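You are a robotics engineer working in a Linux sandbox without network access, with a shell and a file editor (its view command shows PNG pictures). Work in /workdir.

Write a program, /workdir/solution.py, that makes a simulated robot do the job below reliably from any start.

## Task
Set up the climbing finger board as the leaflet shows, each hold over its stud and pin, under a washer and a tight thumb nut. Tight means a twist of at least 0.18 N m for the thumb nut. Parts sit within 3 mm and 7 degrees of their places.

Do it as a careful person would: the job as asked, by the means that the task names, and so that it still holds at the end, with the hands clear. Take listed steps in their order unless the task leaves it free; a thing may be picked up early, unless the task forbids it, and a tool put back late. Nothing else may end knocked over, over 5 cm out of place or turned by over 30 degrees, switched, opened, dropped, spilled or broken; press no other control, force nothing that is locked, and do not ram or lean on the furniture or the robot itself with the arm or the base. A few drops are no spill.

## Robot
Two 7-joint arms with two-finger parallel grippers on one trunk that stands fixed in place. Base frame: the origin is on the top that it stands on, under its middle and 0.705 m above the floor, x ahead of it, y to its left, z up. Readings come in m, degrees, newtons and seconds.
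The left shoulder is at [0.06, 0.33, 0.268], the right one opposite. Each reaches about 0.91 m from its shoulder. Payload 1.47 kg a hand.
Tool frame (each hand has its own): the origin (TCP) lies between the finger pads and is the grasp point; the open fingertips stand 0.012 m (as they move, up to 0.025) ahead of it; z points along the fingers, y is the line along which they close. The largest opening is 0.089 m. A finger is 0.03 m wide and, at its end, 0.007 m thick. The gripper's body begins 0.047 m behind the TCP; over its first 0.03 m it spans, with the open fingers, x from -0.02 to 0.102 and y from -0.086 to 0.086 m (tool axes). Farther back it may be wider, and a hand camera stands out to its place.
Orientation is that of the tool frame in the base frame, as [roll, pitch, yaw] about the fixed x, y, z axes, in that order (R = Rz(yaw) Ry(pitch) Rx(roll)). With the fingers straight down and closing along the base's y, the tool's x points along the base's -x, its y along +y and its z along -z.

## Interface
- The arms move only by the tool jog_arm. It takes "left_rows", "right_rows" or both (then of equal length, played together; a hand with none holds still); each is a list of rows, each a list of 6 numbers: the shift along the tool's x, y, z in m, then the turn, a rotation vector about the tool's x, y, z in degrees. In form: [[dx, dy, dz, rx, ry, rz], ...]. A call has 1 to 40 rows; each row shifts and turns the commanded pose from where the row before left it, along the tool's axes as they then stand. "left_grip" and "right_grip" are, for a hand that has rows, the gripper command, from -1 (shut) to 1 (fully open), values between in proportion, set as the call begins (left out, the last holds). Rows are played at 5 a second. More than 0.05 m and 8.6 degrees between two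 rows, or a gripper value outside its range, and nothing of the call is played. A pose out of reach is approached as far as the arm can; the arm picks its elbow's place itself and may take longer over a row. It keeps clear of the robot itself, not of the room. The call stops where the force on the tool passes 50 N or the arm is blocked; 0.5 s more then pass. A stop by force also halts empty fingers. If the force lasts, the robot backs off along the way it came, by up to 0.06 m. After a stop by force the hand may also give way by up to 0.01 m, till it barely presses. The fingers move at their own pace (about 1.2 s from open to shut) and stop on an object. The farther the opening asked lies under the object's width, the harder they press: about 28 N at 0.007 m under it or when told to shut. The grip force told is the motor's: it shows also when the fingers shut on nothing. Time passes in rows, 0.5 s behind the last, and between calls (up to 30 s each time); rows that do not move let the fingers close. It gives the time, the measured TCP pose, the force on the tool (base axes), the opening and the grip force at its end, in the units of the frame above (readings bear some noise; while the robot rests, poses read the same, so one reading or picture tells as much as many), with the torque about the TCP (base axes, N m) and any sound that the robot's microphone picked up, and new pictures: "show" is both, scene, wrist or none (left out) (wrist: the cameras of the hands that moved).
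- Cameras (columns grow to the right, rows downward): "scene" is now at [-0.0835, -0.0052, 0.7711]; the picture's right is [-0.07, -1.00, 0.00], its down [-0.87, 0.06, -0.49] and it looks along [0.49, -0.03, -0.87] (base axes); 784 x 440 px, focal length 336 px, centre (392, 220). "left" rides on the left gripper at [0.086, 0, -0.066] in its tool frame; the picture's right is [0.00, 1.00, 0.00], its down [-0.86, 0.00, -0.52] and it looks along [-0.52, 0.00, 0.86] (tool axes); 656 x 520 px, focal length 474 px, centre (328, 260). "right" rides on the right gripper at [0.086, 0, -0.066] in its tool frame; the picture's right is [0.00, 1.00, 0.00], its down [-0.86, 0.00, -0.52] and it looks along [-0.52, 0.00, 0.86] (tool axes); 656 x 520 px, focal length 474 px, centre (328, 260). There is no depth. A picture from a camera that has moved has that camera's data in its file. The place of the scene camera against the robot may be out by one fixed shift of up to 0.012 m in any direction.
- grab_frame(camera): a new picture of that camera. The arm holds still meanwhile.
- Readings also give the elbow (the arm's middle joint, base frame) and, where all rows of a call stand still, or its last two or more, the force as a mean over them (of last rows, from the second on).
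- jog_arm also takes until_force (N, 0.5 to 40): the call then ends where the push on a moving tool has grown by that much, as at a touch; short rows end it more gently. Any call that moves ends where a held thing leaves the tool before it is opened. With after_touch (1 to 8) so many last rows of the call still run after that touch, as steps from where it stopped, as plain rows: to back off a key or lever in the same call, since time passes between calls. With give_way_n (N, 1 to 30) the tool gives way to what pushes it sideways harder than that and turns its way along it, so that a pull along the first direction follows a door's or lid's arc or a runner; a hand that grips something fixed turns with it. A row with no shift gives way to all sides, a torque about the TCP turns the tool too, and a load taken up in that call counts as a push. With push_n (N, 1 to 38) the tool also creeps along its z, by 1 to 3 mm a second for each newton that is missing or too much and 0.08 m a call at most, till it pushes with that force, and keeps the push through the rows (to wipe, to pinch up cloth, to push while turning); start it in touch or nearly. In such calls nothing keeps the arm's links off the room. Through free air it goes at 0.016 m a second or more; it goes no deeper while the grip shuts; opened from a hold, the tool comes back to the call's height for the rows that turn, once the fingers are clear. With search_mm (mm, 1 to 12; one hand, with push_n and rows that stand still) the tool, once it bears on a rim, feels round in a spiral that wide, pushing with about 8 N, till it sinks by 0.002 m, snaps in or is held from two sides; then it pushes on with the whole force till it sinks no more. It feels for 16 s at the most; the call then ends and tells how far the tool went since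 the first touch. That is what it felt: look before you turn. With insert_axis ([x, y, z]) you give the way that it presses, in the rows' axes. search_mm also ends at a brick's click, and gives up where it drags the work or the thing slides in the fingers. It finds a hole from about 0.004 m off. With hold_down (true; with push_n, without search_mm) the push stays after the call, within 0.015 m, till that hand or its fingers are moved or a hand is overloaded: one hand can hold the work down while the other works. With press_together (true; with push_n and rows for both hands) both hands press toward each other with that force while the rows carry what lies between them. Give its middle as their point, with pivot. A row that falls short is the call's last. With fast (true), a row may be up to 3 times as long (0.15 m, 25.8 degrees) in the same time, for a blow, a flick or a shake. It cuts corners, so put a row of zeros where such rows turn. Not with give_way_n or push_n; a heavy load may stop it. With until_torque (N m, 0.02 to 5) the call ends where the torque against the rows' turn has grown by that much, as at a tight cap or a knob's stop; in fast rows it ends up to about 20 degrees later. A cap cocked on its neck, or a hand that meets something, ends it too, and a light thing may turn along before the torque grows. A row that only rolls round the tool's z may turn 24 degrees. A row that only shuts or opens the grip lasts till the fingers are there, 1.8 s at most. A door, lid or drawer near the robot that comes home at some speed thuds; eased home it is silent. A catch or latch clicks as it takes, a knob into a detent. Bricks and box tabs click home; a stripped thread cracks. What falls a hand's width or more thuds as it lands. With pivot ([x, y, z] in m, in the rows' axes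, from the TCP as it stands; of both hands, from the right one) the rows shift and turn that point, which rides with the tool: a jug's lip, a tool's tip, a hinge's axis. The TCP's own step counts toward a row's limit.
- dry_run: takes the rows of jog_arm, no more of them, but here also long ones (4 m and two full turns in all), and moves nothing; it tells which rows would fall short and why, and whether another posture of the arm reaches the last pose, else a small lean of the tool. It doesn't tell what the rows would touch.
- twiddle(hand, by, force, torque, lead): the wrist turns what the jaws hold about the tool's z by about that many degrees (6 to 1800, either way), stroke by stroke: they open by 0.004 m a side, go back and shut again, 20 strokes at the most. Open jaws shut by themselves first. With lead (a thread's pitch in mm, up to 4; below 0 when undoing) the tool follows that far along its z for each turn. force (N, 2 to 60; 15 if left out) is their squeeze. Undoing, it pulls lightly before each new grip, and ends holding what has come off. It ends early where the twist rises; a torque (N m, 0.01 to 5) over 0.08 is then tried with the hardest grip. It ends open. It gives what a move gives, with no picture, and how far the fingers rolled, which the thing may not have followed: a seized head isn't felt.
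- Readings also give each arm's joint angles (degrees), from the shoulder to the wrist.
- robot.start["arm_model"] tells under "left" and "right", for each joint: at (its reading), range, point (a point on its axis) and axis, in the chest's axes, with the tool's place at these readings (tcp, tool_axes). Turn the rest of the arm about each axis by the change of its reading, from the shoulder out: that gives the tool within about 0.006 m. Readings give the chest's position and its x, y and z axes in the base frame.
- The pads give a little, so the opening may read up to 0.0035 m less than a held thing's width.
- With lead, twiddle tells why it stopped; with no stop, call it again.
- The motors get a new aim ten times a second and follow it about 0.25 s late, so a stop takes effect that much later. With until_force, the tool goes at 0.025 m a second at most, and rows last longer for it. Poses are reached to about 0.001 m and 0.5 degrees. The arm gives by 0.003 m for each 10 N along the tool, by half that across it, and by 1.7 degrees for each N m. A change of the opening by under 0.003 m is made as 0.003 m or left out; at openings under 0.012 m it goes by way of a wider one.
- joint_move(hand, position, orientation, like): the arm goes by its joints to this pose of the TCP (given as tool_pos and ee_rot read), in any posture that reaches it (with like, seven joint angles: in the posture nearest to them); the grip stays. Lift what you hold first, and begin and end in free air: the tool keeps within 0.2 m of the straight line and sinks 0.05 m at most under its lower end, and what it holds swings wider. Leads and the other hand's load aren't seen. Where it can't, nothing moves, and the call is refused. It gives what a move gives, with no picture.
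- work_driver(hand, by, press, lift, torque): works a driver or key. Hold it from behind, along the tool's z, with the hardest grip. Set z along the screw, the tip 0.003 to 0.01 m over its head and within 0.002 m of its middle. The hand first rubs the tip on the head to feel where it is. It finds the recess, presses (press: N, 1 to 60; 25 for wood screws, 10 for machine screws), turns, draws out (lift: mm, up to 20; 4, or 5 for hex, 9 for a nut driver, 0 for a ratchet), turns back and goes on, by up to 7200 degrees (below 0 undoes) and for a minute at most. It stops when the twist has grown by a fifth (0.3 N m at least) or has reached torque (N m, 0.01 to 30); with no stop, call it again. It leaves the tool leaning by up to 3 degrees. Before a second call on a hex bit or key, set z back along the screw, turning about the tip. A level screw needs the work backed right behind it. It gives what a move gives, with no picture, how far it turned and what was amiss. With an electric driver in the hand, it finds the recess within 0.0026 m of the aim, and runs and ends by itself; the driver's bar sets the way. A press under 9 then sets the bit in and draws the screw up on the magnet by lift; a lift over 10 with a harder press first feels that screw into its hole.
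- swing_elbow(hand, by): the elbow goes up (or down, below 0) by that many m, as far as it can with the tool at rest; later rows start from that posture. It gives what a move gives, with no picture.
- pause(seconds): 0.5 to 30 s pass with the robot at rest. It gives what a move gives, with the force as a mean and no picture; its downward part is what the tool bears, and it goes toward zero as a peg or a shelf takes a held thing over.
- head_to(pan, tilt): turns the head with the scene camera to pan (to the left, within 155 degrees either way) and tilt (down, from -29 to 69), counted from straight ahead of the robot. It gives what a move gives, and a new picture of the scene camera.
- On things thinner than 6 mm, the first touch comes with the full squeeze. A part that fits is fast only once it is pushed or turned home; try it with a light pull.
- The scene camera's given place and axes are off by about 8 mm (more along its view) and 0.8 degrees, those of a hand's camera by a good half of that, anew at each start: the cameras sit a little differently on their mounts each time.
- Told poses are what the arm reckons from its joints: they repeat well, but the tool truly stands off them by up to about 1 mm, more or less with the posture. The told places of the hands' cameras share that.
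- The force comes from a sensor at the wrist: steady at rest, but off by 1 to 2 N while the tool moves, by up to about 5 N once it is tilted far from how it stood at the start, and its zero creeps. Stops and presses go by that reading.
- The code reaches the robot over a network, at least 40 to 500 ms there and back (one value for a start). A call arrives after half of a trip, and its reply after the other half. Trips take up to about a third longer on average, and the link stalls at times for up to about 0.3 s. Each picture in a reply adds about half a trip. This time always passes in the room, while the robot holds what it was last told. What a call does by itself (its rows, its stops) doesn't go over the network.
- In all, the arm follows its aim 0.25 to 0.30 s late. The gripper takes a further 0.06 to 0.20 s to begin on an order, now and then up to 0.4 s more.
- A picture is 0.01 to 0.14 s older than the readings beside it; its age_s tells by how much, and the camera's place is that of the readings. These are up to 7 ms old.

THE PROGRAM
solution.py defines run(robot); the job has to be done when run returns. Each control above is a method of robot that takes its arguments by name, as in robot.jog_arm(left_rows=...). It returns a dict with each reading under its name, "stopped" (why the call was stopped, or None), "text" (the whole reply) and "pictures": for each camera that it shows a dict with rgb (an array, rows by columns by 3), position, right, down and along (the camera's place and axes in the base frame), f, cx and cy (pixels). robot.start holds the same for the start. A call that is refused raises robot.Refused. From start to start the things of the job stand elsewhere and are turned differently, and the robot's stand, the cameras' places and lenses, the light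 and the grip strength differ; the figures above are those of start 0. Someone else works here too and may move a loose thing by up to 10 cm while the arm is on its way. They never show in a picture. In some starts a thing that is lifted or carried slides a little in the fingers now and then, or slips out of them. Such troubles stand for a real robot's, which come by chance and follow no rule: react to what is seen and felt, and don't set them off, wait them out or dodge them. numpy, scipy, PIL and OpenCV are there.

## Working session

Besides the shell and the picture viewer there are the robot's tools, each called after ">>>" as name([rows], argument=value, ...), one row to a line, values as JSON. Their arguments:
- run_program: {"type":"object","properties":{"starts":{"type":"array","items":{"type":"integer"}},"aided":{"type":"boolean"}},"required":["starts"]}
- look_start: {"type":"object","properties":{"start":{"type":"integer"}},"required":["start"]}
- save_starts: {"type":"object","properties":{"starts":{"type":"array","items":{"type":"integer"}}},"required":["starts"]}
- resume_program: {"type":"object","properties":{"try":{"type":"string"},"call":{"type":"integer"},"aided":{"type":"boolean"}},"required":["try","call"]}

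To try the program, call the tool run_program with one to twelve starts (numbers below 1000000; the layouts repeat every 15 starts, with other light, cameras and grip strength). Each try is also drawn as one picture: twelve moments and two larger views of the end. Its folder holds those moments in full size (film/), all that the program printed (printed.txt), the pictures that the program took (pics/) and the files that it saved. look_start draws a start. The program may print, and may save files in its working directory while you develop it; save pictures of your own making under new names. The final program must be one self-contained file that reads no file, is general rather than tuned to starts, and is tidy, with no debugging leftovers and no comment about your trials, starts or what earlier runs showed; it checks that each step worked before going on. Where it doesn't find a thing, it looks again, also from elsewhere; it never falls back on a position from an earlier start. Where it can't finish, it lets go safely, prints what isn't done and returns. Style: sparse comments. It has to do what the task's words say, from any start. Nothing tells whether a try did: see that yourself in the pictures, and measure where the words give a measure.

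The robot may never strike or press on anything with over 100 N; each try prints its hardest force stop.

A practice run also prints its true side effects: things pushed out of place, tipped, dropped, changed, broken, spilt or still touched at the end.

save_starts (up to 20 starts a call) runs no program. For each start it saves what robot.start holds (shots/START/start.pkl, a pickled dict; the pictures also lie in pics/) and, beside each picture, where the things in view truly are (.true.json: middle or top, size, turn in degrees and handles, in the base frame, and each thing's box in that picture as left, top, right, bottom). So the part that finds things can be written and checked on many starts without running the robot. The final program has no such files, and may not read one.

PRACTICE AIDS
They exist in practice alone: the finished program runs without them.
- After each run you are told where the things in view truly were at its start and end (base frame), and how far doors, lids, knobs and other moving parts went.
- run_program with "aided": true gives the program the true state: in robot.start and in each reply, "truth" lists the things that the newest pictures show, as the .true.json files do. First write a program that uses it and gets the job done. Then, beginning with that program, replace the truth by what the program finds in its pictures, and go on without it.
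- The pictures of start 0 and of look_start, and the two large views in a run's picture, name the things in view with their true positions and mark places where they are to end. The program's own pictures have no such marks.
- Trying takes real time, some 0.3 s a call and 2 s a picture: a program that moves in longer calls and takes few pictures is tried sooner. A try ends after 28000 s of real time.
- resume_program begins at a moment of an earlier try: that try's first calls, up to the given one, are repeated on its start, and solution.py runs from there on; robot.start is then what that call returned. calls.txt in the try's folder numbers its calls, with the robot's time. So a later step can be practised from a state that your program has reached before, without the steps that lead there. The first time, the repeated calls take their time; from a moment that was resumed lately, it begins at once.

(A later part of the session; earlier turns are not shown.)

>>> run_program(starts=[114,115,116,117,118,119,120,121,122,123,124,125], aided=false)

```text
start 114: the program ran to its end; ended at 1768 s after 752 calls; force stops 0; side effects: none; picture: runs/040_start114/film.png
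truly, at the start (base frame, m): thick washer middle [0.683, 0.148, 0.018], turned 45.0 degrees; blue climbing hold middle [0.272, -0.298, 0.02], turned 118.0 degrees; thick washer middle [0.724, 0.19, 0.018], turned 45.0 degrees; yellow climbing hold middle [0.166, -0.187, 0.02], turned 45.0 degrees; thick washer middle [0.765, 0.231, 0.018], turned 45.0 degrees; green climbing hold middle [0.307, -0.194, 0.02], turned 62.0 degrees; thick washer middle [0.806, 0.272, 0.018], turned 45.0 degrees; dark finger rung middle [0.131, -0.136, 0.019], turned -136.0 degrees; pale finger rung middle [0.092, -0.071, 0.016], turned 45.0 degrees; climbing peg middle [0.568, 0.388, 0.044], turned -76.0 degrees; climbing peg middle [0.463, 0.284, 0.035], turned 0.0 degrees; climbing peg middle [0.632, 0.3, 0.044], turned -107.0 degrees; thumb nut middle [0.771, 0.367, 0.013], turned 119.0 degrees; thumb nut middle [0.516, 0.346, 0.017], turned 166.0 degrees; thumb nut middle [0.619, 0.436, 0.017], turned 57.0 degrees; thumb nut middle [0.704, 0.325, 0.017], turned 104.0 degrees
truly, at the end (base frame, m): red climbing hold middle [0.295, 0.053, 0.037], turned 46.0 degrees; blue climbing hold middle [0.45, 0.205, 0.037], turned 135.0 degrees; thick washer middle [0.455, 0.21, 0.05], turned 59.0 degrees; yellow climbing hold middle [0.383, -0.023, 0.037], turned -44.0 degrees; thick washer middle [0.377, -0.029, 0.05], turned 59.0 degrees; green climbing hold middle [0.534, 0.133, 0.037], turned -135.0 degrees; thick washer middle [0.529, 0.136, 0.05], turned 57.0 degrees; dark finger rung middle [0.359, 0.146, 0.036], turned -134.0 degrees; pale finger rung middle [0.397, 0.11, 0.033], turned -135.0 degrees; climbing peg middle [0.439, 0.068, 0.041], turned -62.0 degrees; climbing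 peg middle [0.444, 0.007, 0.041], turned -93.0 degrees; climbing peg middle [0.501, 0.064, 0.041], turned -93.0 degrees; thumb nut middle [0.529, 0.136, 0.06], turned 85.0 degrees; thumb nut middle [0.301, 0.047, 0.06], turned 152.0 degrees; thumb nut middle [0.455, 0.21, 0.06], turned 53.0 degrees; thumb nut middle [0.378, -0.029, 0.06], turned 26.0 degrees
truly, parts that move: coffee mill drawer slides from 0 (shut) to 75 (open) mm: 0 at the start, 0 to 0 on the way, 0 at the end; coffee mill crank turns from 0 (shut) to 360 (open) degrees: 0 at the start, 0 to 0 on the way, 0 at the end

start 115: the program ran to its end; ended at 1863 s after 651 calls; force stops 0; side effects: none; picture: runs/040_start115/film.png
truly, at the start (base frame, m): red climbing hold middle [0.231, -0.04, 0.02], turned -55.0 degrees; yellow climbing hold middle [0.166, -0.187, 0.02], turned 45.0 degrees; dark finger rung middle [0.27, -0.249, 0.019], turned -30.0 degrees; pale finger rung middle [0.182, -0.278, 0.016], turned -128.0 degrees; climbing peg middle [0.634, 0.387, 0.044], turned -85.0 degrees; climbing peg middle [0.573, 0.389, 0.044], turned 41.0 degrees; climbing peg middle [0.766, 0.355, 0.044], turned 144.0 degrees; thumb nut middle [0.637, 0.471, 0.017], turned 25.0 degrees; thumb nut middle [0.701, 0.287, 0.017], turned 12.0 degrees; coffee dripper middle [0.616, 0.767, 0.159], turned -55.0 degrees; coffee carafe middle [0.618, 0.764, 0.058], turned -55.0 degrees; coffee pad middle [0.654, 0.654, 0.018], turned 135.0 degrees; finger board leaflet middle [0.239, 0.27, 0.133], turned 45.0 degrees; coffee pad middle [0.654, 0.654, 0.006], turned 135.0 degrees
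truly, at the end (base frame, m): red climbing hold middle [0.293, 0.056, 0.037], turned 45.0 degrees; thick washer middle [0.3, 0.05, 0.05], turned 27.0 degrees; blue climbing hold middle [0.45, 0.206, 0.037], turned 135.0 degrees; thick washer middle [0.455, 0.211, 0.05], turned 58.0 degrees; yellow climbing hold middle [0.381, -0.022, 0.037], turned -45.0 degrees; thick washer middle [0.376, -0.027, 0.05], turned 63.0 degrees; green climbing hold middle [0.533, 0.132, 0.037], turned -135.0 degrees; thick washer middle [0.529, 0.136, 0.05], turned 55.0 degrees; dark finger rung middle [0.354, 0.143, 0.036], turned 45.0 degrees; pale finger rung middle [0.396, 0.112, 0.033], turned 44.0 degrees; climbing peg middle [0.442, 0.008, 0.041], turned -99.0 degrees; climbing peg middle [0.438, 0.068, 0.041], turned 27.0 degrees; climbing peg middle [0.499, 0.064, 0.041], turned 131.0 degrees; thumb nut middle [0.375, -0.027, 0.06], turned 25.0 degrees; thumb nut middle [0.455, 0.211, 0.06], turned 145.0 degrees; thumb nut middle [0.299, 0.05, 0.06], turned 64.0 degrees
truly, parts that move: coffee mill drawer slides from 0 (shut) to 75 (open) mm: 0 at the start, 0 to 0 on the way, 0 at the end; coffee mill crank turns from 0 (shut) to 360 (open) degrees: 0 at the start, 0 to 0 on the way, 0 at the end

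start 116: the program ran to its end; ended at 1629 s after 693 calls; force stops 0; side effects: none; picture: runs/040_start116/film.png
truly, at the start (base frame, m): red climbing hold middle [0.235, -0.106, 0.02], turned 103.0 degrees; thick washer middle [0.683, 0.148, 0.018], turned 45.0 degrees; blue climbing hold middle [0.268, -0.311, 0.02], turned 97.0 degrees; thick washer middle [0.724, 0.19, 0.018], turned 45.0 degrees; yellow climbing hold middle [0.166, -0.187, 0.02], turned 45.0 degrees; thick washer middle [0.765, 0.231, 0.018], turned 45.0 degrees; green climbing hold middle [0.357, -0.228, 0.02], turned 5.0 degrees; thick washer middle [0.806, 0.272, 0.018], turned 45.0 degrees; dark finger rung middle [0.126, -0.045, 0.019], turned 146.0 degrees; pale finger rung middle [0.074, -0.143, 0.016], turned -109.0 degrees; climbing peg middle [0.578, 0.455, 0.044], turned -28.0 degrees; climbing peg middle [0.632, 0.365, 0.044], turned -104.0 degrees; climbing peg middle [0.505, 0.281, 0.044], turned 4.0 degrees; thumb nut middle [0.682, 0.302, 0.017], turned 93.0 degrees; thumb nut middle [0.631, 0.156, 0.017], turned 128.0 degrees; thumb nut middle [0.711, 0.364, 0.017], turned -18.0 degrees
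truly, at the end (base frame, m): red climbing hold middle [0.293, 0.054, 0.037], turned 44.0 degrees; blue climbing hold middle [0.449, 0.204, 0.037], turned 135.0 degrees; thick washer middle [0.454, 0.21, 0.05], turned 31.0 degrees; yellow climbing hold middle [0.381, -0.023, 0.037], turned -45.0 degrees; green climbing hold middle [0.531, 0.133, 0.037], turned -135.0 degrees; thick washer middle [0.529, 0.136, 0.05], turned 33.0 degrees; dark finger rung middle [0.359, 0.147, 0.036], turned -135.0 degrees; pale finger rung middle [0.396, 0.11, 0.033], turned -135.0 degrees; climbing peg middle [0.442, 0.007, 0.041], turned -13.0 degrees; climbing peg middle [0.499, 0.064, 0.041], turned -119.0 degrees; climbing peg middle [0.438, 0.068, 0.041], turned -11.0 degrees; thumb nut middle [0.454, 0.21, 0.06], turned 86.0 degrees; thumb nut middle [0.299, 0.048, 0.06], turned 85.0 degrees; thumb nut middle [0.376, -0.029, 0.06], turned -37.0 degrees; thumb nut middle [0.528, 0.136, 0.06], turned 85.0 degrees; coffee dripper middle [0.616, 0.767, 0.159], turned -55.0 degrees
truly, parts that move: coffee mill crank turns from 0 (shut) to 360 (open) degrees: 0 at the start, 0 to 0 on the way, 0 at the end

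start 117: the program ran to its end; ended at 1664 s after 661 calls; force stops 0; side effects: none; picture: runs/040_start117/film.png
truly, at the start (base frame, m): red climbing hold middle [0.253, -0.106, 0.02], turned 53.0 degrees; thick washer middle [0.683, 0.148, 0.018], turned 45.0 degrees; blue climbing hold middle [0.427, -0.171, 0.017], turned -122.0 degrees; thick washer middle [0.724, 0.19, 0.018], turned 45.0 degrees; yellow climbing hold middle [0.166, -0.187, 0.02], turned 45.0 degrees; thick washer middle [0.765, 0.231, 0.018], turned 45.0 degrees; green climbing hold middle [0.336, -0.237, 0.02], turned -74.0 degrees; thick washer middle [0.806, 0.272, 0.018], turned 45.0 degrees; dark finger rung middle [0.085, -0.13, 0.019], turned 98.0 degrees; pale finger rung middle [0.223, -0.327, 0.016], turned 126.0 degrees; climbing peg middle [0.605, 0.483, 0.044], turned -110.0 degrees; climbing peg middle [0.636, 0.358, 0.044], turned -107.0 degrees; climbing peg middle [0.759, 0.308, 0.044], turned -107.0 degrees; thumb nut middle [0.61, 0.247, 0.017], turned 115.0 degrees; thumb nut middle [0.677, 0.284, 0.017], turned -152.0 degrees; thumb nut middle [0.741, 0.128, 0.01], turned -1.0 degrees
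truly, at the end (base frame, m): red climbing hold middle [0.293, 0.055, 0.037], turned 45.0 degrees; blue climbing hold middle [0.449, 0.206, 0.037], turned 135.0 degrees; thick washer middle [0.454, 0.211, 0.05], turned 58.0 degrees; yellow climbing hold middle [0.383, -0.022, 0.037], turned -45.0 degrees; green climbing hold middle [0.533, 0.133, 0.037], turned -135.0 degrees; thick washer middle [0.529, 0.137, 0.05], turned 61.0 degrees; dark finger rung middle [0.359, 0.148, 0.036], turned -135.0 degrees; pale finger rung middle [0.396, 0.111, 0.033], turned 45.0 degrees; climbing peg middle [0.439, 0.069, 0.041], turned -95.0 degrees; climbing peg middle [0.443, 0.008, 0.041], turned -91.0 degrees; climbing peg middle [0.499, 0.064, 0.041], turned -91.0 degrees; thumb nut middle [0.454, 0.211, 0.06], turned 114.0 degrees; thumb nut middle [0.377, -0.027, 0.06], turned -156.0 degrees; thumb nut middle [0.529, 0.137, 0.06], turned -5.0 degrees; thumb nut middle [0.3, 0.049, 0.06], turned 24.0 degrees; coffee dripper middle [0.616, 0.767, 0.159], turned -55.0 degrees
truly, parts that move: coffee mill crank turns from 0 (shut) to 360 (open) degrees: 0 at the start, 0 to 0 on the way, 0 at the end

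start 118: the program ran to its end; ended at 1784 s after 701 calls; force stops 0; side effects: none; picture: runs/040_start118/film.png
truly, at the start (base frame, m): thick washer middle [0.683, 0.148, 0.018], turned 45.0 degrees; blue climbing hold middle [0.3, -0.251, 0.02], turned -27.0 degrees; thick washer middle [0.724, 0.19, 0.018], turned 45.0 degrees; yellow climbing hold middle [0.166, -0.187, 0.02], turned 45.0 degrees; thick washer middle [0.765, 0.231, 0.018], turned 45.0 degrees; thick washer middle [0.806, 0.272, 0.018], turned 45.0 degrees; pale finger rung middle [0.092, -0.071, 0.016], turned 45.0 degrees; climbing peg middle [0.728, 0.11, 0.035], turned -104.0 degrees; climbing peg middle [0.615, 0.219, 0.044], turned 123.0 degrees; climbing peg middle [0.805, 0.38, 0.012], turned -44.0 degrees; thumb nut middle [0.505, 0.402, 0.01], turned -80.0 degrees; thumb nut middle [0.573, 0.257, 0.017], turned -89.0 degrees; thumb nut middle [0.703, 0.253, 0.017], turned 130.0 degrees; thumb nut middle [0.631, 0.489, 0.017], turned 175.0 degrees; finger board leaflet middle [0.239, 0.27, 0.133], turned 45.0 degrees; finger board middle [0.416, 0.093, 0.033], turned 45.0 degrees
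truly, at the end (base frame, m): red climbing hold middle [0.293, 0.057, 0.037], turned 45.0 degrees; thick washer middle [0.3, 0.05, 0.05], turned 33.0 degrees; blue climbing hold middle [0.452, 0.207, 0.037], turned 134.0 degrees; thick washer middle [0.456, 0.212, 0.05], turned 28.0 degrees; yellow climbing hold middle [0.382, -0.02, 0.037], turned -46.0 degrees; thick washer middle [0.376, -0.026, 0.05], turned 28.0 degrees; green climbing hold middle [0.534, 0.133, 0.037], turned -135.0 degrees; thick washer middle [0.53, 0.137, 0.05], turned 39.0 degrees; dark finger rung middle [0.36, 0.149, 0.036], turned 45.0 degrees; pale finger rung middle [0.397, 0.112, 0.033], turned 45.0 degrees; climbing peg middle [0.442, 0.008, 0.041], turned -120.0 degrees; climbing peg middle [0.439, 0.07, 0.041], turned 110.0 degrees; climbing peg middle [0.5, 0.065, 0.041], turned -86.0 degrees; thumb nut middle [0.456, 0.211, 0.06], turned -87.0 degrees; thumb nut middle [0.3, 0.051, 0.06], turned -95.0 degrees; thumb nut middle [0.53, 0.136, 0.06], turned 122.0 degrees
truly, parts that move: coffee mill crank turns from 0 (shut) to 360 (open) degrees: 0 at the start, 0 to 0 on the way, 0 at the end; coffee mill drawer slides from 0 (shut) to 75 (open) mm: 0 at the start, 0 to 0 on the way, 0 at the end

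start 119: the program ran to its end; ended at 1872 s after 806 calls; force stops 0; side effects: none; picture: runs/040_start119/film.png
truly, at the start (base frame, m): thick washer middle [0.683, 0.148, 0.018], turned 45.0 degrees; blue climbing hold middle [0.274, -0.301, 0.02], turned 24.0 degrees; thick washer middle [0.724, 0.19, 0.018], turned 45.0 degrees; yellow climbing hold middle [0.166, -0.187, 0.02], turned 45.0 degrees; thick washer middle [0.765, 0.231, 0.018], turned 45.0 degrees; green climbing hold middle [0.356, -0.201, 0.02], turned -131.0 degrees; thick washer middle [0.806, 0.272, 0.018], turned 45.0 degrees; dark finger rung middle [0.077, -0.156, 0.019], turned -124.0 degrees; pale finger rung middle [0.092, -0.071, 0.016], turned 45.0 degrees; climbing peg middle [0.79, 0.16, 0.035], turned 56.0 degrees; climbing peg middle [0.795, 0.322, 0.044], turned 114.0 degrees; climbing peg middle [0.532, 0.252, 0.044], turned -47.0 degrees; thumb nut middle [0.728, 0.375, 0.017], turned -148.0 degrees; thumb nut middle [0.492, 0.314, 0.017], turned -26.0 degrees; thumb nut middle [0.538, 0.344, 0.017], turned 59.0 degrees; thumb nut middle [0.649, 0.494, 0.01], turned -103.0 degrees
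truly, at the end (base frame, m): red climbing hold middle [0.294, 0.056, 0.037], turned 45.0 degrees; thick washer middle [0.301, 0.051, 0.05], turned 30.0 degrees; blue climbing hold middle [0.451, 0.208, 0.037], turned 136.0 degrees; thick washer middle [0.455, 0.212, 0.05], turned 62.0 degrees; yellow climbing hold middle [0.383, -0.02, 0.037], turned -45.0 degrees; thick washer middle [0.377, -0.026, 0.05], turned 55.0 degrees; green climbing hold middle [0.533, 0.134, 0.037], turned -135.0 degrees; thick washer middle [0.529, 0.138, 0.05], turned 62.0 degrees; dark finger rung middle [0.36, 0.149, 0.036], turned -135.0 degrees; pale finger rung middle [0.397, 0.113, 0.033], turned -134.0 degrees; climbing peg middle [0.443, 0.01, 0.041], turned 71.0 degrees; climbing peg middle [0.439, 0.071, 0.041], turned 99.0 degrees; climbing peg middle [0.5, 0.066, 0.041], turned -139.0 degrees; thumb nut middle [0.53, 0.138, 0.06], turned -156.0 degrees; thumb nut middle [0.301, 0.05, 0.06], turned -37.0 degrees; thumb nut middle [0.455, 0.212, 0.06], turned 65.0 degrees
truly, parts that move: coffee mill crank turns from 0 (shut) to 360 (open) degrees: 0 at the start, 0 to 0 on the way, 0 at the end; coffee mill drawer slides from 0 (shut) to 75 (open) mm: 0 at the start, 0 to 0 on the way, 0 at the end

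start 120: the program ran to its end; ended at 2149 s after 840 calls; force stops 0; side effects: none; picture: runs/040_start120/film.png
truly, at the start (base frame, m): red climbing hold middle [0.221, -0.08, 0.02], turned 178.0 degrees; thick washer middle [0.683, 0.148, 0.018], turned 45.0 degrees; blue climbing hold middle [0.184, -0.289, 0.02], turned 22.0 degrees; thick washer middle [0.724, 0.19, 0.018], turned 45.0 degrees; thick washer middle [0.765, 0.231, 0.018], turned 45.0 degrees; thick washer middle [0.806, 0.272, 0.018], turned 45.0 degrees; dark finger rung middle [0.096, -0.132, 0.019], turned 45.0 degrees; pale finger rung middle [0.062, -0.091, 0.016], turned 46.0 degrees; climbing peg middle [0.562, 0.38, 0.044], turned -5.0 degrees; climbing peg middle [0.44, 0.291, 0.013], turned -49.0 degrees; climbing peg middle [0.588, 0.21, 0.044], turned 156.0 degrees; thumb nut middle [0.626, 0.443, 0.017], turned -30.0 degrees; thumb nut middle [0.581, 0.479, 0.01], turned -57.0 degrees; thumb nut middle [0.859, 0.284, 0.011], turned -118.0 degrees; thumb nut middle [0.647, 0.227, 0.017], turned -175.0 degrees; finger board leaflet middle [0.239, 0.27, 0.133], turned 45.0 degrees
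truly, at the end (base frame, m): red climbing hold middle [0.293, 0.053, 0.037], turned 45.0 degrees; blue climbing hold middle [0.448, 0.204, 0.037], turned 135.0 degrees; thick washer middle [0.453, 0.21, 0.05], turned 29.0 degrees; yellow climbing hold middle [0.382, -0.024, 0.037], turned -44.0 degrees; thick washer middle [0.376, -0.03, 0.05], turned 55.0 degrees; green climbing hold middle [0.531, 0.132, 0.037], turned -135.0 degrees; thick washer middle [0.527, 0.136, 0.05], turned 58.0 degrees; dark finger rung middle [0.358, 0.146, 0.036], turned -134.0 degrees; pale finger rung middle [0.395, 0.109, 0.033], turned -135.0 degrees; climbing peg middle [0.438, 0.068, 0.041], turned -20.0 degrees; climbing peg middle [0.499, 0.064, 0.041], turned 161.0 degrees; climbing peg middle [0.442, 0.006, 0.041], turned 171.0 degrees; thumb nut middle [0.453, 0.21, 0.06], turned -51.0 degrees; thumb nut middle [0.299, 0.047, 0.06], turned -68.0 degrees; thumb nut middle [0.528, 0.136, 0.06], turned -121.0 degrees; thumb nut middle [0.376, -0.029, 0.06], turned 177.0 degrees
truly, parts that move: coffee mill drawer slides from 0 (shut) to 75 (open) mm: 0 at the start, 0 to 0 on the way, 0 at the end; coffee mill crank turns from 0 (shut) to 360 (open) degrees: 0 at the start, 0 to 0 on the way, 0 at the end

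start 121: the program ran to its end; ended at 1860 s after 750 calls; force stops 0; side effects: none; picture: runs/040_start121/film.png
truly, at the start (base frame, m): green climbing hold middle [0.352, -0.242, 0.02], turned 53.0 degrees; dark finger rung middle [0.175, -0.069, 0.019], turned 45.0 degrees; pale finger rung middle [0.129, -0.015, 0.016], turned 70.0 degrees; climbing peg middle [0.58, 0.279, 0.044], turned -154.0 degrees; climbing peg middle [0.696, 0.491, 0.012], turned -44.0 degrees; climbing peg middle [0.764, 0.288, 0.044], turned -80.0 degrees; thumb nut middle [0.513, 0.337, 0.017], turned 165.0 degrees; thumb nut middle [0.726, 0.374, 0.017], turned -4.0 degrees; coffee dripper middle [0.616, 0.767, 0.159], turned -55.0 degrees; coffee carafe middle [0.618, 0.764, 0.058], turned -55.0 degrees
truly, at the end (base frame, m): red climbing hold middle [0.294, 0.057, 0.037], turned 44.0 degrees; blue climbing hold middle [0.451, 0.206, 0.037], turned 134.0 degrees; thick washer middle [0.456, 0.211, 0.05], turned 30.0 degrees; yellow climbing hold middle [0.382, -0.021, 0.037], turned -45.0 degrees; thick washer middle [0.376, -0.026, 0.05], turned 30.0 degrees; green climbing hold middle [0.534, 0.133, 0.037], turned -135.0 degrees; thick washer middle [0.53, 0.137, 0.05], turned 27.0 degrees; dark finger rung middle [0.36, 0.149, 0.036], turned 45.0 degrees; pale finger rung middle [0.396, 0.112, 0.033], turned -135.0 degrees; climbing peg middle [0.438, 0.069, 0.041], turned -169.0 degrees; climbing peg middle [0.5, 0.065, 0.041], turned -42.0 degrees; climbing peg middle [0.443, 0.008, 0.041], turned -95.0 degrees; thumb nut middle [0.456, 0.211, 0.06], turned -64.0 degrees; thumb nut middle [0.3, 0.05, 0.06], turned 144.0 degrees; thumb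 nut middle [0.376, -0.027, 0.06], turned 148.0 degrees; thumb nut middle [0.53, 0.137, 0.06], turned -4.0 degrees
truly, parts that move: coffee mill crank turns from 0 (shut) to 360 (open) degrees: 0 at the start, 0 to 0 on the way, 0 at the end; coffee mill drawer slides from 0 (shut) to 75 (open) mm: 0 at the start, 0 to 0 on the way, 0 at the end

start 122: the program ran to its end; ended at 1826 s after 709 calls; force stops 0; side effects: none; picture: runs/040_start122/film.png
truly, at the start (base frame, m): red climbing hold middle [0.255, -0.083, 0.02], turned 33.0 degrees; thick washer middle [0.683, 0.148, 0.018], turned 45.0 degrees; thick washer middle [0.724, 0.19, 0.018], turned 45.0 degrees; thick washer middle [0.765, 0.231, 0.018], turned 45.0 degrees; thick washer middle [0.806, 0.272, 0.018], turned 45.0 degrees; dark finger rung middle [0.175, -0.069, 0.019], turned 45.0 degrees; pale finger rung middle [0.072, -0.16, 0.016], turned 34.0 degrees; climbing peg middle [0.703, 0.383, 0.044], turned -1.0 degrees; climbing peg middle [0.527, 0.351, 0.044], turned 106.0 degrees; climbing peg middle [0.617, 0.303, 0.044], turned -17.0 degrees; thumb nut middle [0.829, 0.221, 0.013], turned -112.0 degrees; thumb nut middle [0.777, 0.161, 0.01], turned 95.0 degrees; thumb nut middle [0.552, 0.245, 0.017], turned -142.0 degrees; thumb nut middle [0.709, 0.279, 0.017], turned -17.0 degrees; finger board leaflet middle [0.239, 0.27, 0.133], turned 45.0 degrees; finger board middle [0.416, 0.093, 0.033], turned 45.0 degrees
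truly, at the end (base frame, m): red climbing hold middle [0.293, 0.056, 0.037], turned 45.0 degrees; thick washer middle [0.3, 0.049, 0.05], turned 23.0 degrees; blue climbing hold middle [0.45, 0.206, 0.037], turned 135.0 degrees; thick washer middle [0.454, 0.211, 0.05], turned 56.0 degrees; yellow climbing hold middle [0.381, -0.022, 0.037], turned -45.0 degrees; thick washer middle [0.375, -0.027, 0.05], turned 27.0 degrees; green climbing hold middle [0.532, 0.133, 0.037], turned -135.0 degrees; thick washer middle [0.528, 0.136, 0.05], turned 59.0 degrees; dark finger rung middle [0.359, 0.148, 0.036], turned -135.0 degrees; pale finger rung middle [0.396, 0.111, 0.033], turned 45.0 degrees; climbing peg middle [0.499, 0.064, 0.041], turned -18.0 degrees; climbing peg middle [0.438, 0.069, 0.041], turned 92.0 degrees; climbing peg middle [0.442, 0.008, 0.041], turned -32.0 degrees; thumb nut middle [0.529, 0.136, 0.06], turned -63.0 degrees; thumb nut middle [0.375, -0.028, 0.06], turned 85.0 degrees; thumb nut middle [0.299, 0.049, 0.06], turned -168.0 degrees
truly, parts that move: coffee mill crank turns from 0 (shut) to 360 (open) degrees: 0 at the start, 0 to 0 on the way, 0 at the end; coffee mill drawer slides from 0 (shut) to 75 (open) mm: 0 at the start, 0 to 0 on the way, 0 at the end

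start 123: the program ran to its end; ended at 1655 s after 664 calls; force stops 0; side effects: none; picture: runs/040_start123/film.png
truly, at the start (base frame, m): red climbing hold middle [0.253, -0.106, 0.02], turned 53.0 degrees; thick washer middle [0.683, 0.148, 0.018], turned 45.0 degrees; blue climbing hold middle [0.278, -0.263, 0.02], turned 132.0 degrees; thick washer middle [0.724, 0.19, 0.018], turned 45.0 degrees; yellow climbing hold middle [0.166, -0.187, 0.02], turned 45.0 degrees; thick washer middle [0.765, 0.231, 0.018], turned 45.0 degrees; green climbing hold middle [0.413, -0.196, 0.019], turned 8.0 degrees; thick washer middle [0.806, 0.272, 0.018], turned 45.0 degrees; dark finger rung middle [0.175, -0.069, 0.019], turned 45.0 degrees; pale finger rung middle [0.092, -0.071, 0.016], turned 45.0 degrees; climbing peg middle [0.509, 0.297, 0.044], turned 129.0 degrees; climbing peg middle [0.786, 0.321, 0.044], turned 144.0 degrees; climbing peg middle [0.657, 0.346, 0.044], turned -132.0 degrees; thumb nut middle [0.658, 0.108, 0.01], turned -78.0 degrees; thumb nut middle [0.63, 0.187, 0.017], turned 108.0 degrees; thumb nut middle [0.583, 0.247, 0.017], turned 169.0 degrees
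truly, at the end (base frame, m): red climbing hold middle [0.291, 0.059, 0.037], turned 44.0 degrees; blue climbing hold middle [0.45, 0.207, 0.037], turned 135.0 degrees; thick washer middle [0.455, 0.212, 0.05], turned 28.0 degrees; yellow climbing hold middle [0.379, -0.019, 0.037], turned -46.0 degrees; thick washer middle [0.373, -0.026, 0.05], turned 29.0 degrees; green climbing hold middle [0.532, 0.133, 0.037], turned -135.0 degrees; thick washer middle [0.527, 0.137, 0.05], turned 59.0 degrees; dark finger rung middle [0.358, 0.15, 0.036], turned 44.0 degrees; pale finger rung middle [0.395, 0.113, 0.033], turned -136.0 degrees; climbing peg middle [0.437, 0.07, 0.041], turned 116.0 degrees; climbing peg middle [0.497, 0.065, 0.041], turned 131.0 degrees; climbing peg middle [0.44, 0.009, 0.041], turned -146.0 degrees; thumb nut middle [0.528, 0.137, 0.06], turned -97.0 degrees; thumb nut middle [0.373, -0.025, 0.06], turned 81.0 degrees; thumb nut middle [0.455, 0.212, 0.06], turned 149.0 degrees; thumb nut middle [0.298, 0.052, 0.06], turned 24.0 degrees

start 124: the program ran to its end; ended at 2147 s after 728 calls; force stops 0; side effects: none; picture: runs/040_start124/film.png
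truly, at the start (base frame, m): red climbing hold middle [0.253, -0.106, 0.02], turned 53.0 degrees; thick washer middle [0.683, 0.148, 0.018], turned 45.0 degrees; blue climbing hold middle [0.239, -0.344, 0.02], turned 77.0 degrees; thick washer middle [0.724, 0.19, 0.018], turned 45.0 degrees; yellow climbing hold middle [0.166, -0.187, 0.02], turned 45.0 degrees; thick washer middle [0.765, 0.231, 0.018], turned 45.0 degrees; green climbing hold middle [0.319, -0.218, 0.02], turned -162.0 degrees; thick washer middle [0.806, 0.272, 0.018], turned 45.0 degrees; dark finger rung middle [0.175, -0.069, 0.019], turned 45.0 degrees; pale finger rung middle [0.262, -0.272, 0.016], turned 135.0 degrees; climbing peg middle [0.61, 0.274, 0.044], turned 11.0 degrees; climbing peg middle [0.701, 0.284, 0.044], turned 174.0 degrees; climbing peg middle [0.493, 0.33, 0.044], turned 44.0 degrees; thumb nut middle [0.798, 0.168, 0.014], turned -137.0 degrees; thumb nut middle [0.756, 0.143, 0.01], turned 69.0 degrees; thumb nut middle [0.605, 0.457, 0.017], turned 140.0 degrees
truly, at the end (base frame, m): red climbing hold middle [0.293, 0.056, 0.037], turned 45.0 degrees; thick washer middle [0.3, 0.05, 0.05], turned 27.0 degrees; blue climbing hold middle [0.45, 0.207, 0.037], turned 135.0 degrees; thick washer middle [0.455, 0.211, 0.05], turned 59.0 degrees; yellow climbing hold middle [0.382, -0.021, 0.037], turned -45.0 degrees; thick washer middle [0.376, -0.026, 0.05], turned 27.0 degrees; green climbing hold middle [0.533, 0.133, 0.037], turned -135.0 degrees; thick washer middle [0.529, 0.137, 0.05], turned 59.0 degrees; dark finger rung middle [0.36, 0.149, 0.036], turned 45.0 degrees; pale finger rung middle [0.396, 0.112, 0.033], turned -135.0 degrees; climbing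 peg middle [0.443, 0.009, 0.041], turned -2.0 degrees; climbing peg middle [0.5, 0.065, 0.041], turned 159.0 degrees; climbing peg middle [0.439, 0.07, 0.041], turned 28.0 degrees; thumb nut middle [0.53, 0.137, 0.06], turned -121.0 degrees; thumb nut middle [0.376, -0.026, 0.06], turned 55.0 degrees; thumb nut middle [0.3, 0.05, 0.06], turned 116.0 degrees

start 125: the program ran to its end; ended at 1623 s after 642 calls; force stops 0; side effects: none; picture: runs/040_start125/film.png
truly, at the start (base frame, m): red climbing hold middle [0.243, -0.082, 0.02], turned 136.0 degrees; thick washer middle [0.683, 0.148, 0.018], turned 45.0 degrees; blue climbing hold middle [0.185, -0.277, 0.02], turned -38.0 degrees; thick washer middle [0.724, 0.19, 0.018], turned 45.0 degrees; yellow climbing hold middle [0.166, -0.187, 0.02], turned 45.0 degrees; thick washer middle [0.765, 0.231, 0.018], turned 45.0 degrees; green climbing hold middle [0.313, -0.28, 0.02], turned 105.0 degrees; thick washer middle [0.806, 0.272, 0.018], turned 45.0 degrees; dark finger rung middle [0.175, -0.069, 0.019], turned 45.0 degrees; pale finger rung middle [0.072, -0.116, 0.016], turned -126.0 degrees; climbing peg middle [0.71, 0.413, 0.044], turned -41.0 degrees; climbing peg middle [0.556, 0.357, 0.044], turned 27.0 degrees; climbing peg middle [0.635, 0.441, 0.044], turned 4.0 degrees; thumb nut middle [0.666, 0.331, 0.017], turned -85.0 degrees; thumb nut middle [0.632, 0.365, 0.017], turned 39.0 degrees; thumb nut middle [0.782, 0.361, 0.01], turned -132.0 degrees
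truly, at the end (base frame, m): red climbing hold middle [0.294, 0.056, 0.037], turned 45.0 degrees; thick washer middle [0.301, 0.05, 0.05], turned 27.0 degrees; blue climbing hold middle [0.45, 0.207, 0.037], turned 135.0 degrees; thick washer middle [0.455, 0.213, 0.05], turned 29.0 degrees; yellow climbing hold middle [0.383, -0.021, 0.037], turned -45.0 degrees; thick washer middle [0.378, -0.026, 0.05], turned 27.0 degrees; green climbing hold middle [0.533, 0.135, 0.037], turned -135.0 degrees; thick washer middle [0.53, 0.138, 0.05], turned 28.0 degrees; dark finger rung middle [0.36, 0.149, 0.036], turned -135.0 degrees; pale finger rung middle [0.396, 0.112, 0.033], turned -135.0 degrees; climbing peg middle [0.5, 0.066, 0.041], turned -57.0 degrees; climbing peg middle [0.439, 0.071, 0.041], turned 48.0 degrees; climbing peg middle [0.444, 0.01, 0.041], turned 24.0 degrees; thumb nut middle [0.455, 0.212, 0.06], turned -95.0 degrees; thumb nut middle [0.301, 0.05, 0.06], turned 24.0 degrees; thumb nut middle [0.377, -0.026, 0.06], turned -154.0 degrees
truly, parts that move: coffee mill crank turns from 0 (shut) to 360 (open) degrees: 0 at the start, 0 to 0 on the way, 0 at the end
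```

```bash
cd /workdir; cmp solution.py final.py && echo same; for s in $(seq 114 125); do echo "== $s: $(cat runs/040_start$s/printed.txt)"; done; ls runs/040_start115 runs/040_start115/film; ls runs/040_start115/pics | wc -l; head -5 runs/040_start115/calls.txt | cut -c1-400; tail -60 runs/040_start115/calls.txt | cut -c1-200
```

```text
same
== 114: 
== 115: 
== 116: 
== 117: 
== 118: 
== 119: 
== 120: 
== 121: 
== 122: 
== 123: 
== 124: 
== 125: 
runs/040_start115:
calls.txt
film
film.png
pics
printed.txt
solution.py

runs/040_start115/film:
00_0s.png
01_38s.png
02_110s.png
03_154s.png
04_272s.png
05_377s.png
06_584s.png
07_804s.png
08_1044s.png
09_1288s.png
10_1645s.png
11_1863s.png
270
1 1.6 s jog_arm
2 3.4 s jog_arm
3 6.0 s jog_arm
4 8.0 s jog_arm
5 8.4 s grab_frame
590 1758.3 s grab_frame
591 1762.0 s jog_arm
592 1763.5 s jog_arm
593 1766.7 s jog_arm
594 1768.3 s jog_arm
595 1770.0 s joint_move
596 1771.6 s joint_move
597 1774.1 s joint_move
598 1778.4 s jog_arm
599 1778.8 s grab_frame
600 1780.9 s jog_arm
601 1782.5 s jog_arm
602 1786.8 s jog_arm
603 1788.2 s jog_arm
604 1790.4 s jog_arm
605 1790.8 s grab_frame
606 1792.1 s jog_arm
607 1792.5 s grab_frame
608 1795.7 s jog_arm
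609 1798.5 s joint_move
610 1800.5 s joint_move
611 1800.8 s grab_frame
612 1803.7 s jog_arm
613 1804.1 s grab_frame
614 1805.5 s jog_arm
615 1806.9 s jog_arm
616 1808.3 s jog_arm
617 1809.8 s jog_arm
618 1811.5 s jog_arm
619 1812.9 s jog_arm
620 1814.3 s jog_arm
621 1815.7 s jog_arm
622 1816.9 s jog_arm
623 1818.0 s jog_arm
624 1819.2 s jog_arm
625 1820.4 s jog_arm
626 1821.7 s jog_arm
627 1823.6 s joint_move
628 1825.1 s joint_move
629 1826.5 s joint_move
630 1827.9 s joint_move
631 1829.8 s joint_move
632 1831.4 s joint_move
633 1834.9 s jog_arm
634 1835.3 s grab_frame
635 1837.4 s jog_arm
636 1841.8 s jog_arm
637 1843.2 s jog_arm
638 1845.3 s jog_arm
639 1845.7 s grab_frame
640 1847.1 s jog_arm
641 1847.5 s grab_frame
642 1850.2 s jog_arm
643 1852.0 s jog_arm
644 1852.3 s grab_frame
645 1854.2 s jog_arm
646 1854.5 s grab_frame
647 1856.8 s jog_arm
648 1857.2 s grab_frame
649 1862.8 s jog_arm
```

View /workdir/runs/040_start115/film.png

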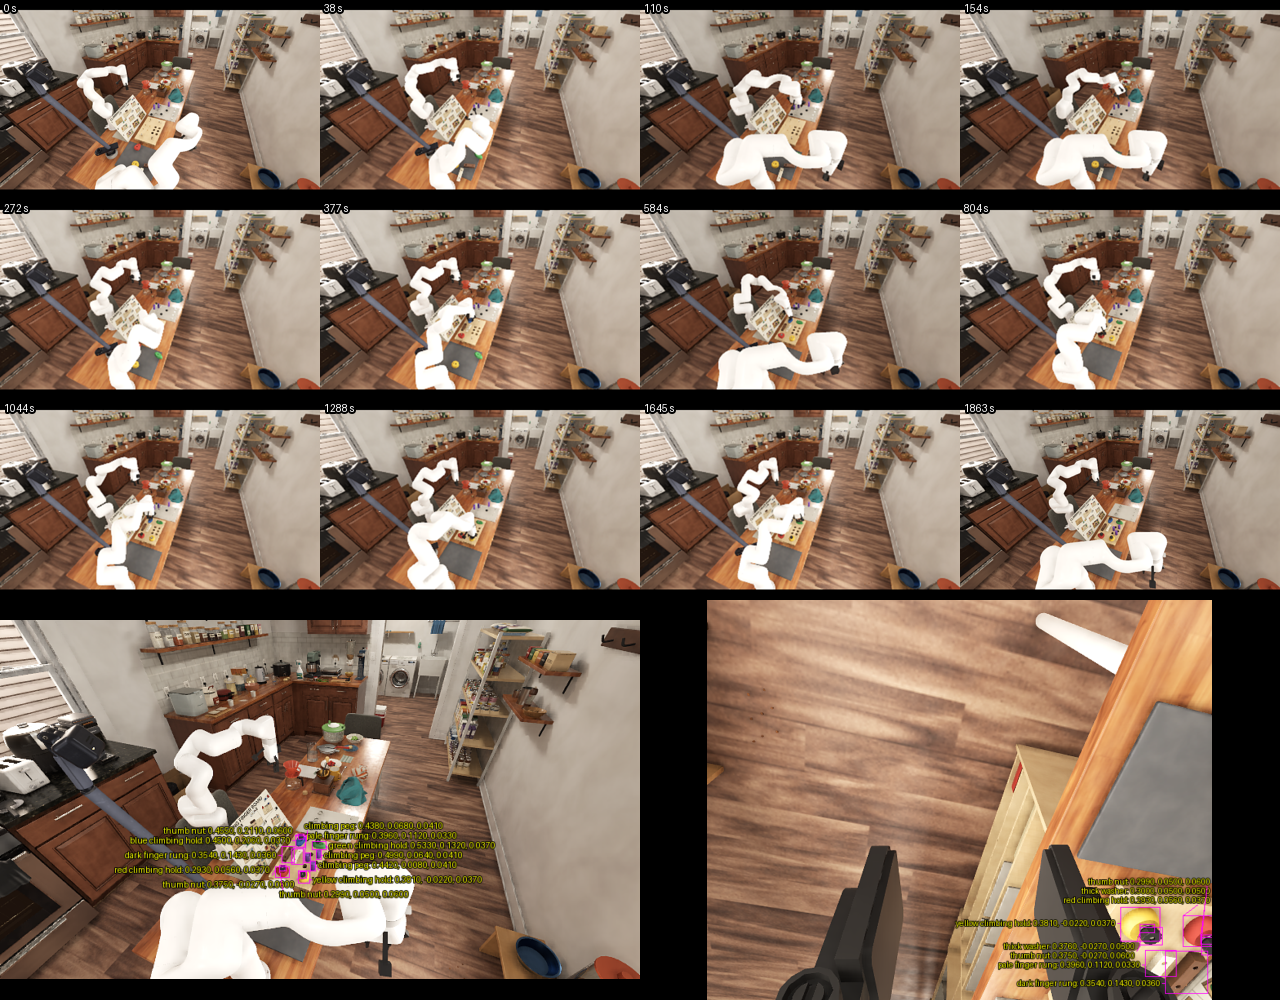

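```bash
cd /workdir; cat m107.py; cat ld.py; cat mont.py; ls runs/040_start115/pics | tail -6; cat runs/040_start115/pics/$(ls runs/040_start115/pics | grep json | tail -1); grep -n -v -E "jog_arm|joint_move" runs/040_start115/calls.txt | awk '{printf "%s:%s:%s ", $1,$2,$4}' | cut -c1-6000
```

```text
exec(open('dv.py').read())
run=sys.argv[1];ims=[];lab=[]
for i in range(int(sys.argv[2]),int(sys.argv[3])):
    v=rp(run,i);B=v.p['board']
    if not v.sees(apply(B,(0,0.026,0.04)),5) and not v.sees(apply(B,(0.04,0.026,0.04)),5) and not v.sees(apply(B,(-0.04,0.026,0.04)),5): continue
    im,ok=v.flattened(B@pose(p=(0,0,0.04)),np.array([-0.07,0.0]),np.array([0.07,0.1]),0.0006)
    im=np.ascontiguousarray(np.nan_to_num(im)[::-1,:,::-1].astype(np.uint8));im[~ok[::-1]]//=3
    for x in (-0.046,0.046): cv2.line(im,(int((x+0.07)/0.0006),0),(int((x+0.07)/0.0006),300),(0,255,0))
    ims.append(im);lab.append(i)
mont(ims,6,'v/a.png',1,lab)
import pickle,glob,cv2,numpy as np
def L(run,i):
    return pickle.load(open(glob.glob(f'/workdir/runs/{run}/p{i:02d}_*.pkl')[0],'rb'))
def bgr(p): return np.ascontiguousarray(p['rgb'][:,:,::-1])
np.set_printoptions(precision=4,suppress=True,linewidth=170)
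def S(i): return pickle.load(open(f'/workdir/shots/{i}/start.pkl','rb'))
def proj(p,X):
    d=np.atleast_2d(X)-p['position'];z=d@p['along']
    return np.c_[p['cx']+p['f']*(d@p['right'])/z,p['cy']+p['f']*(d@p['down'])/z]
def back(p,u,v,z):
    d=p['along']+p['right']*(u-p['cx'])/p['f']+p['down']*(v-p['cy'])/p['f']
    return p['position']+d*(z-p['position'][2])/d[2]
def uv(X): X=np.asarray(X);return np.array([(X[0]+X[1])/2**.5,(X[1]-X[0])/2**.5,X[2]])
def xy(U): return np.array([(U[0]-U[1])/2**.5,(U[0]+U[1])/2**.5,U[2]])
def ray(p,u,v):
    d=p['along']+p['right']*(u-p['cx'])/p['f']+p['down']*(v-p['cy'])/p['f'];return d/np.linalg.norm(d)
def tri(obs):
    A=np.zeros((3,3));b=np.zeros(3)
    for p,u,v in obs:
        d=ray(p,u,v);M=np.eye(3)-np.outer(d,d);A+=M;b+=M@p['position']
    return np.linalg.solve(A,b)
import sys,cv2,numpy as np
def mont(files,cols,out,scale=1,labels=None):
    ims=[cv2.imread(f) if isinstance(f,str) else f for f in files]
    ims=[cv2.resize(i,None,fx=scale,fy=scale,interpolation=cv2.INTER_AREA if scale<1 else cv2.INTER_CUBIC) for i in ims]
    h=max(i.shape[0] for i in ims);w=max(i.shape[1] for i in ims)
    rows=(len(ims)+cols-1)//cols
    M=np.zeros((rows*h,cols*w,3),np.uint8)
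    for k,i in enumerate(ims):
        i=i.copy()
        if labels: cv2.putText(i,str(labels[k]),(4,16),0,0.55,(0,255,255),2)
        M[k//cols*h:k//cols*h+i.shape[0],k%cols*w:k%cols*w+i.shape[1]]=i
    cv2.imwrite(out,M)
if __name__=='__main__':
    mont(sys.argv[4:],int(sys.argv[2]),sys.argv[1],float(sys.argv[3]),[f.split('/')[-1][:-4] for f in sys.argv[4:]])
707_left.json
707_left.png
709_left.json
709_left.png
711_left.json
711_left.png
{"position": [0.2735, 0.0738, 0.3359], "right": [0.7804, 0.495, 0.382], "down": [0.4092, -0.8663, 0.2864], "along": [0.4727, -0.0672, -0.8787], "f": 474.1, "cx": 328.0, "cy": 260.0, "age_s": 0.039}5:5:8.4:grab_frame 7:7:12.0:grab_frame 9:9:14.5:grab_frame 11:11:19.5:grab_frame 13:13:22.1:grab_frame 15:15:25.1:grab_frame 17:17:29.2:grab_frame 19:19:32.3:grab_frame 21:21:35.1:grab_frame 23:23:38.8:grab_frame 25:25:42.2:grab_frame 27:27:44.8:grab_frame 29:29:47.5:grab_frame 31:31:50.4:grab_frame 33:33:52.4:grab_frame 35:35:55.0:grab_frame 38:38:90.9:grab_frame 40:40:93.5:grab_frame 42:42:96.5:grab_frame 44:44:100.5:grab_frame 47:47:107.2:grab_frame 50:50:112.2:grab_frame 75:75:141.7:grab_frame 77:77:145.2:grab_frame 79:79:148.0:grab_frame 81:81:151.6:grab_frame 83:83:154.4:grab_frame 86:86:160.0:grab_frame 90:90:183.7:grab_frame 92:92:187.7:grab_frame 103:103:209.4:grab_frame 110:110:221.7:grab_frame 112:112:223.7:grab_frame 115:115:233.3:grab_frame 117:117:237.5:grab_frame 128:128:258.0:grab_frame 140:140:278.3:grab_frame 142:142:280.3:grab_frame 145:145:287.1:grab_frame 147:147:291.1:grab_frame 154:154:306.5:grab_frame 161:161:322.0:grab_frame 163:163:324.0:grab_frame 169:169:339.4:grab_frame 171:171:343.2:grab_frame 182:182:365.5:grab_frame 189:189:381.1:grab_frame 191:191:383.0:grab_frame 195:195:396.8:grab_frame 197:197:400.8:grab_frame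 205:205:416.5:grab_frame 212:212:432.4:grab_frame 214:214:434.4:grab_frame 217:217:440.0:grab_frame 219:219:444.1:grab_frame 228:228:460.7:grab_frame 235:235:476.6:grab_frame 237:237:478.6:grab_frame 241:241:490.1:grab_frame 247:247:500.2:swing_elbow 249:249:502.0:grab_frame 266:266:524.4:grab_frame 271:271:532.8:grab_frame 274:274:537.1:grab_frame 276:276:538.9:grab_frame 280:280:546.7:grab_frame 286:286:556.0:swing_elbow 288:288:557.8:grab_frame 291:291:563.6:swing_elbow 299:299:575.4:grab_frame 310:310:593.0:grab_frame 313:313:597.4:grab_frame 315:315:599.1:grab_frame 319:319:607.7:grab_frame 326:326:617.5:grab_frame 329:329:621.6:swing_elbow 343:343:641.3:grab_frame 348:348:649.6:grab_frame 351:351:653.9:grab_frame 353:353:655.7:grab_frame 357:357:663.6:grab_frame 360:360:668.6:swing_elbow 363:363:672.8:swing_elbow 366:366:676.0:grab_frame 368:368:678.8:swing_elbow 383:383:700.0:grab_frame 393:393:715.9:grab_frame 396:396:719.8:grab_frame 398:398:721.6:grab_frame 401:401:726.5:grab_frame 403:403:730.7:grab_frame 410:410:745.5:grab_frame 417:417:757.4:grab_frame 418:418:758.0:grab_frame 422:422:768.2:grab_frame 424:424:803.9:twiddle 425:425:853.3:twiddle 426:426:894.7:twiddle 427:427:941.4:twiddle 428:428:954.2:twiddle 430:430:956.7:grab_frame 432:432:958.5:grab_frame 436:436:969.6:grab_frame 438:438:973.8:grab_frame 447:447:988.1:grab_frame 454:454:999.7:grab_frame 455:455:1000.3:grab_frame 459:459:1008.9:grab_frame 461:461:1043.8:twiddle 462:462:1094.1:twiddle 463:463:1135.8:twiddle 464:464:1174.0:twiddle 465:465:1186.8:twiddle 467:467:1189.3:grab_frame 469:469:1191.1:grab_frame 473:473:1202.6:grab_frame 475:475:1206.8:grab_frame 486:486:1227.2:grab_frame 493:493:1239.0:grab_frame 494:494:1239.6:grab_frame 499:499:1251.9:grab_frame 501:501:1288.2:twiddle 502:502:1339.6:twiddle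 503:503:1383.2:twiddle 504:504:1429.4:twiddle 505:505:1441.8:twiddle 507:507:1444.3:grab_frame 509:509:1446.9:grab_frame 513:513:1457.8:grab_frame 520:520:1467.3:grab_frame 538:538:1492.6:grab_frame 544:544:1503.1:grab_frame 545:545:1503.7:grab_frame 551:551:1516.2:grab_frame 553:553:1560.6:twiddle 554:554:1602.5:twiddle 555:555:1645.5:twiddle 556:556:1682.7:twiddle 557:557:1697.1:twiddle 559:559:1699.7:grab_frame 561:561:1701.4:grab_frame 565:565:1711.4:grab_frame 567:567:1714.0:grab_frame 575:575:1733.2:grab_frame 582:582:1746.5:grab_frame 584:584:1748.3:grab_frame 588:588:1755.8:grab_frame 590:590:1758.3:grab_frame 599:599:1778.8:grab_frame 605:605:1790.8:grab_frame 607:607:1792.5:grab_frame 611:611:1800.8:grab_frame 613:613:1804.1:grab_frame 634:634:1835.3:grab_frame 639:639:1845.7:grab_frame 641:641:1847.5:grab_frame 644:644:1852.3:grab_frame 646:646:1854.5:grab_frame 648:648:1857.2:grab_frame 
```

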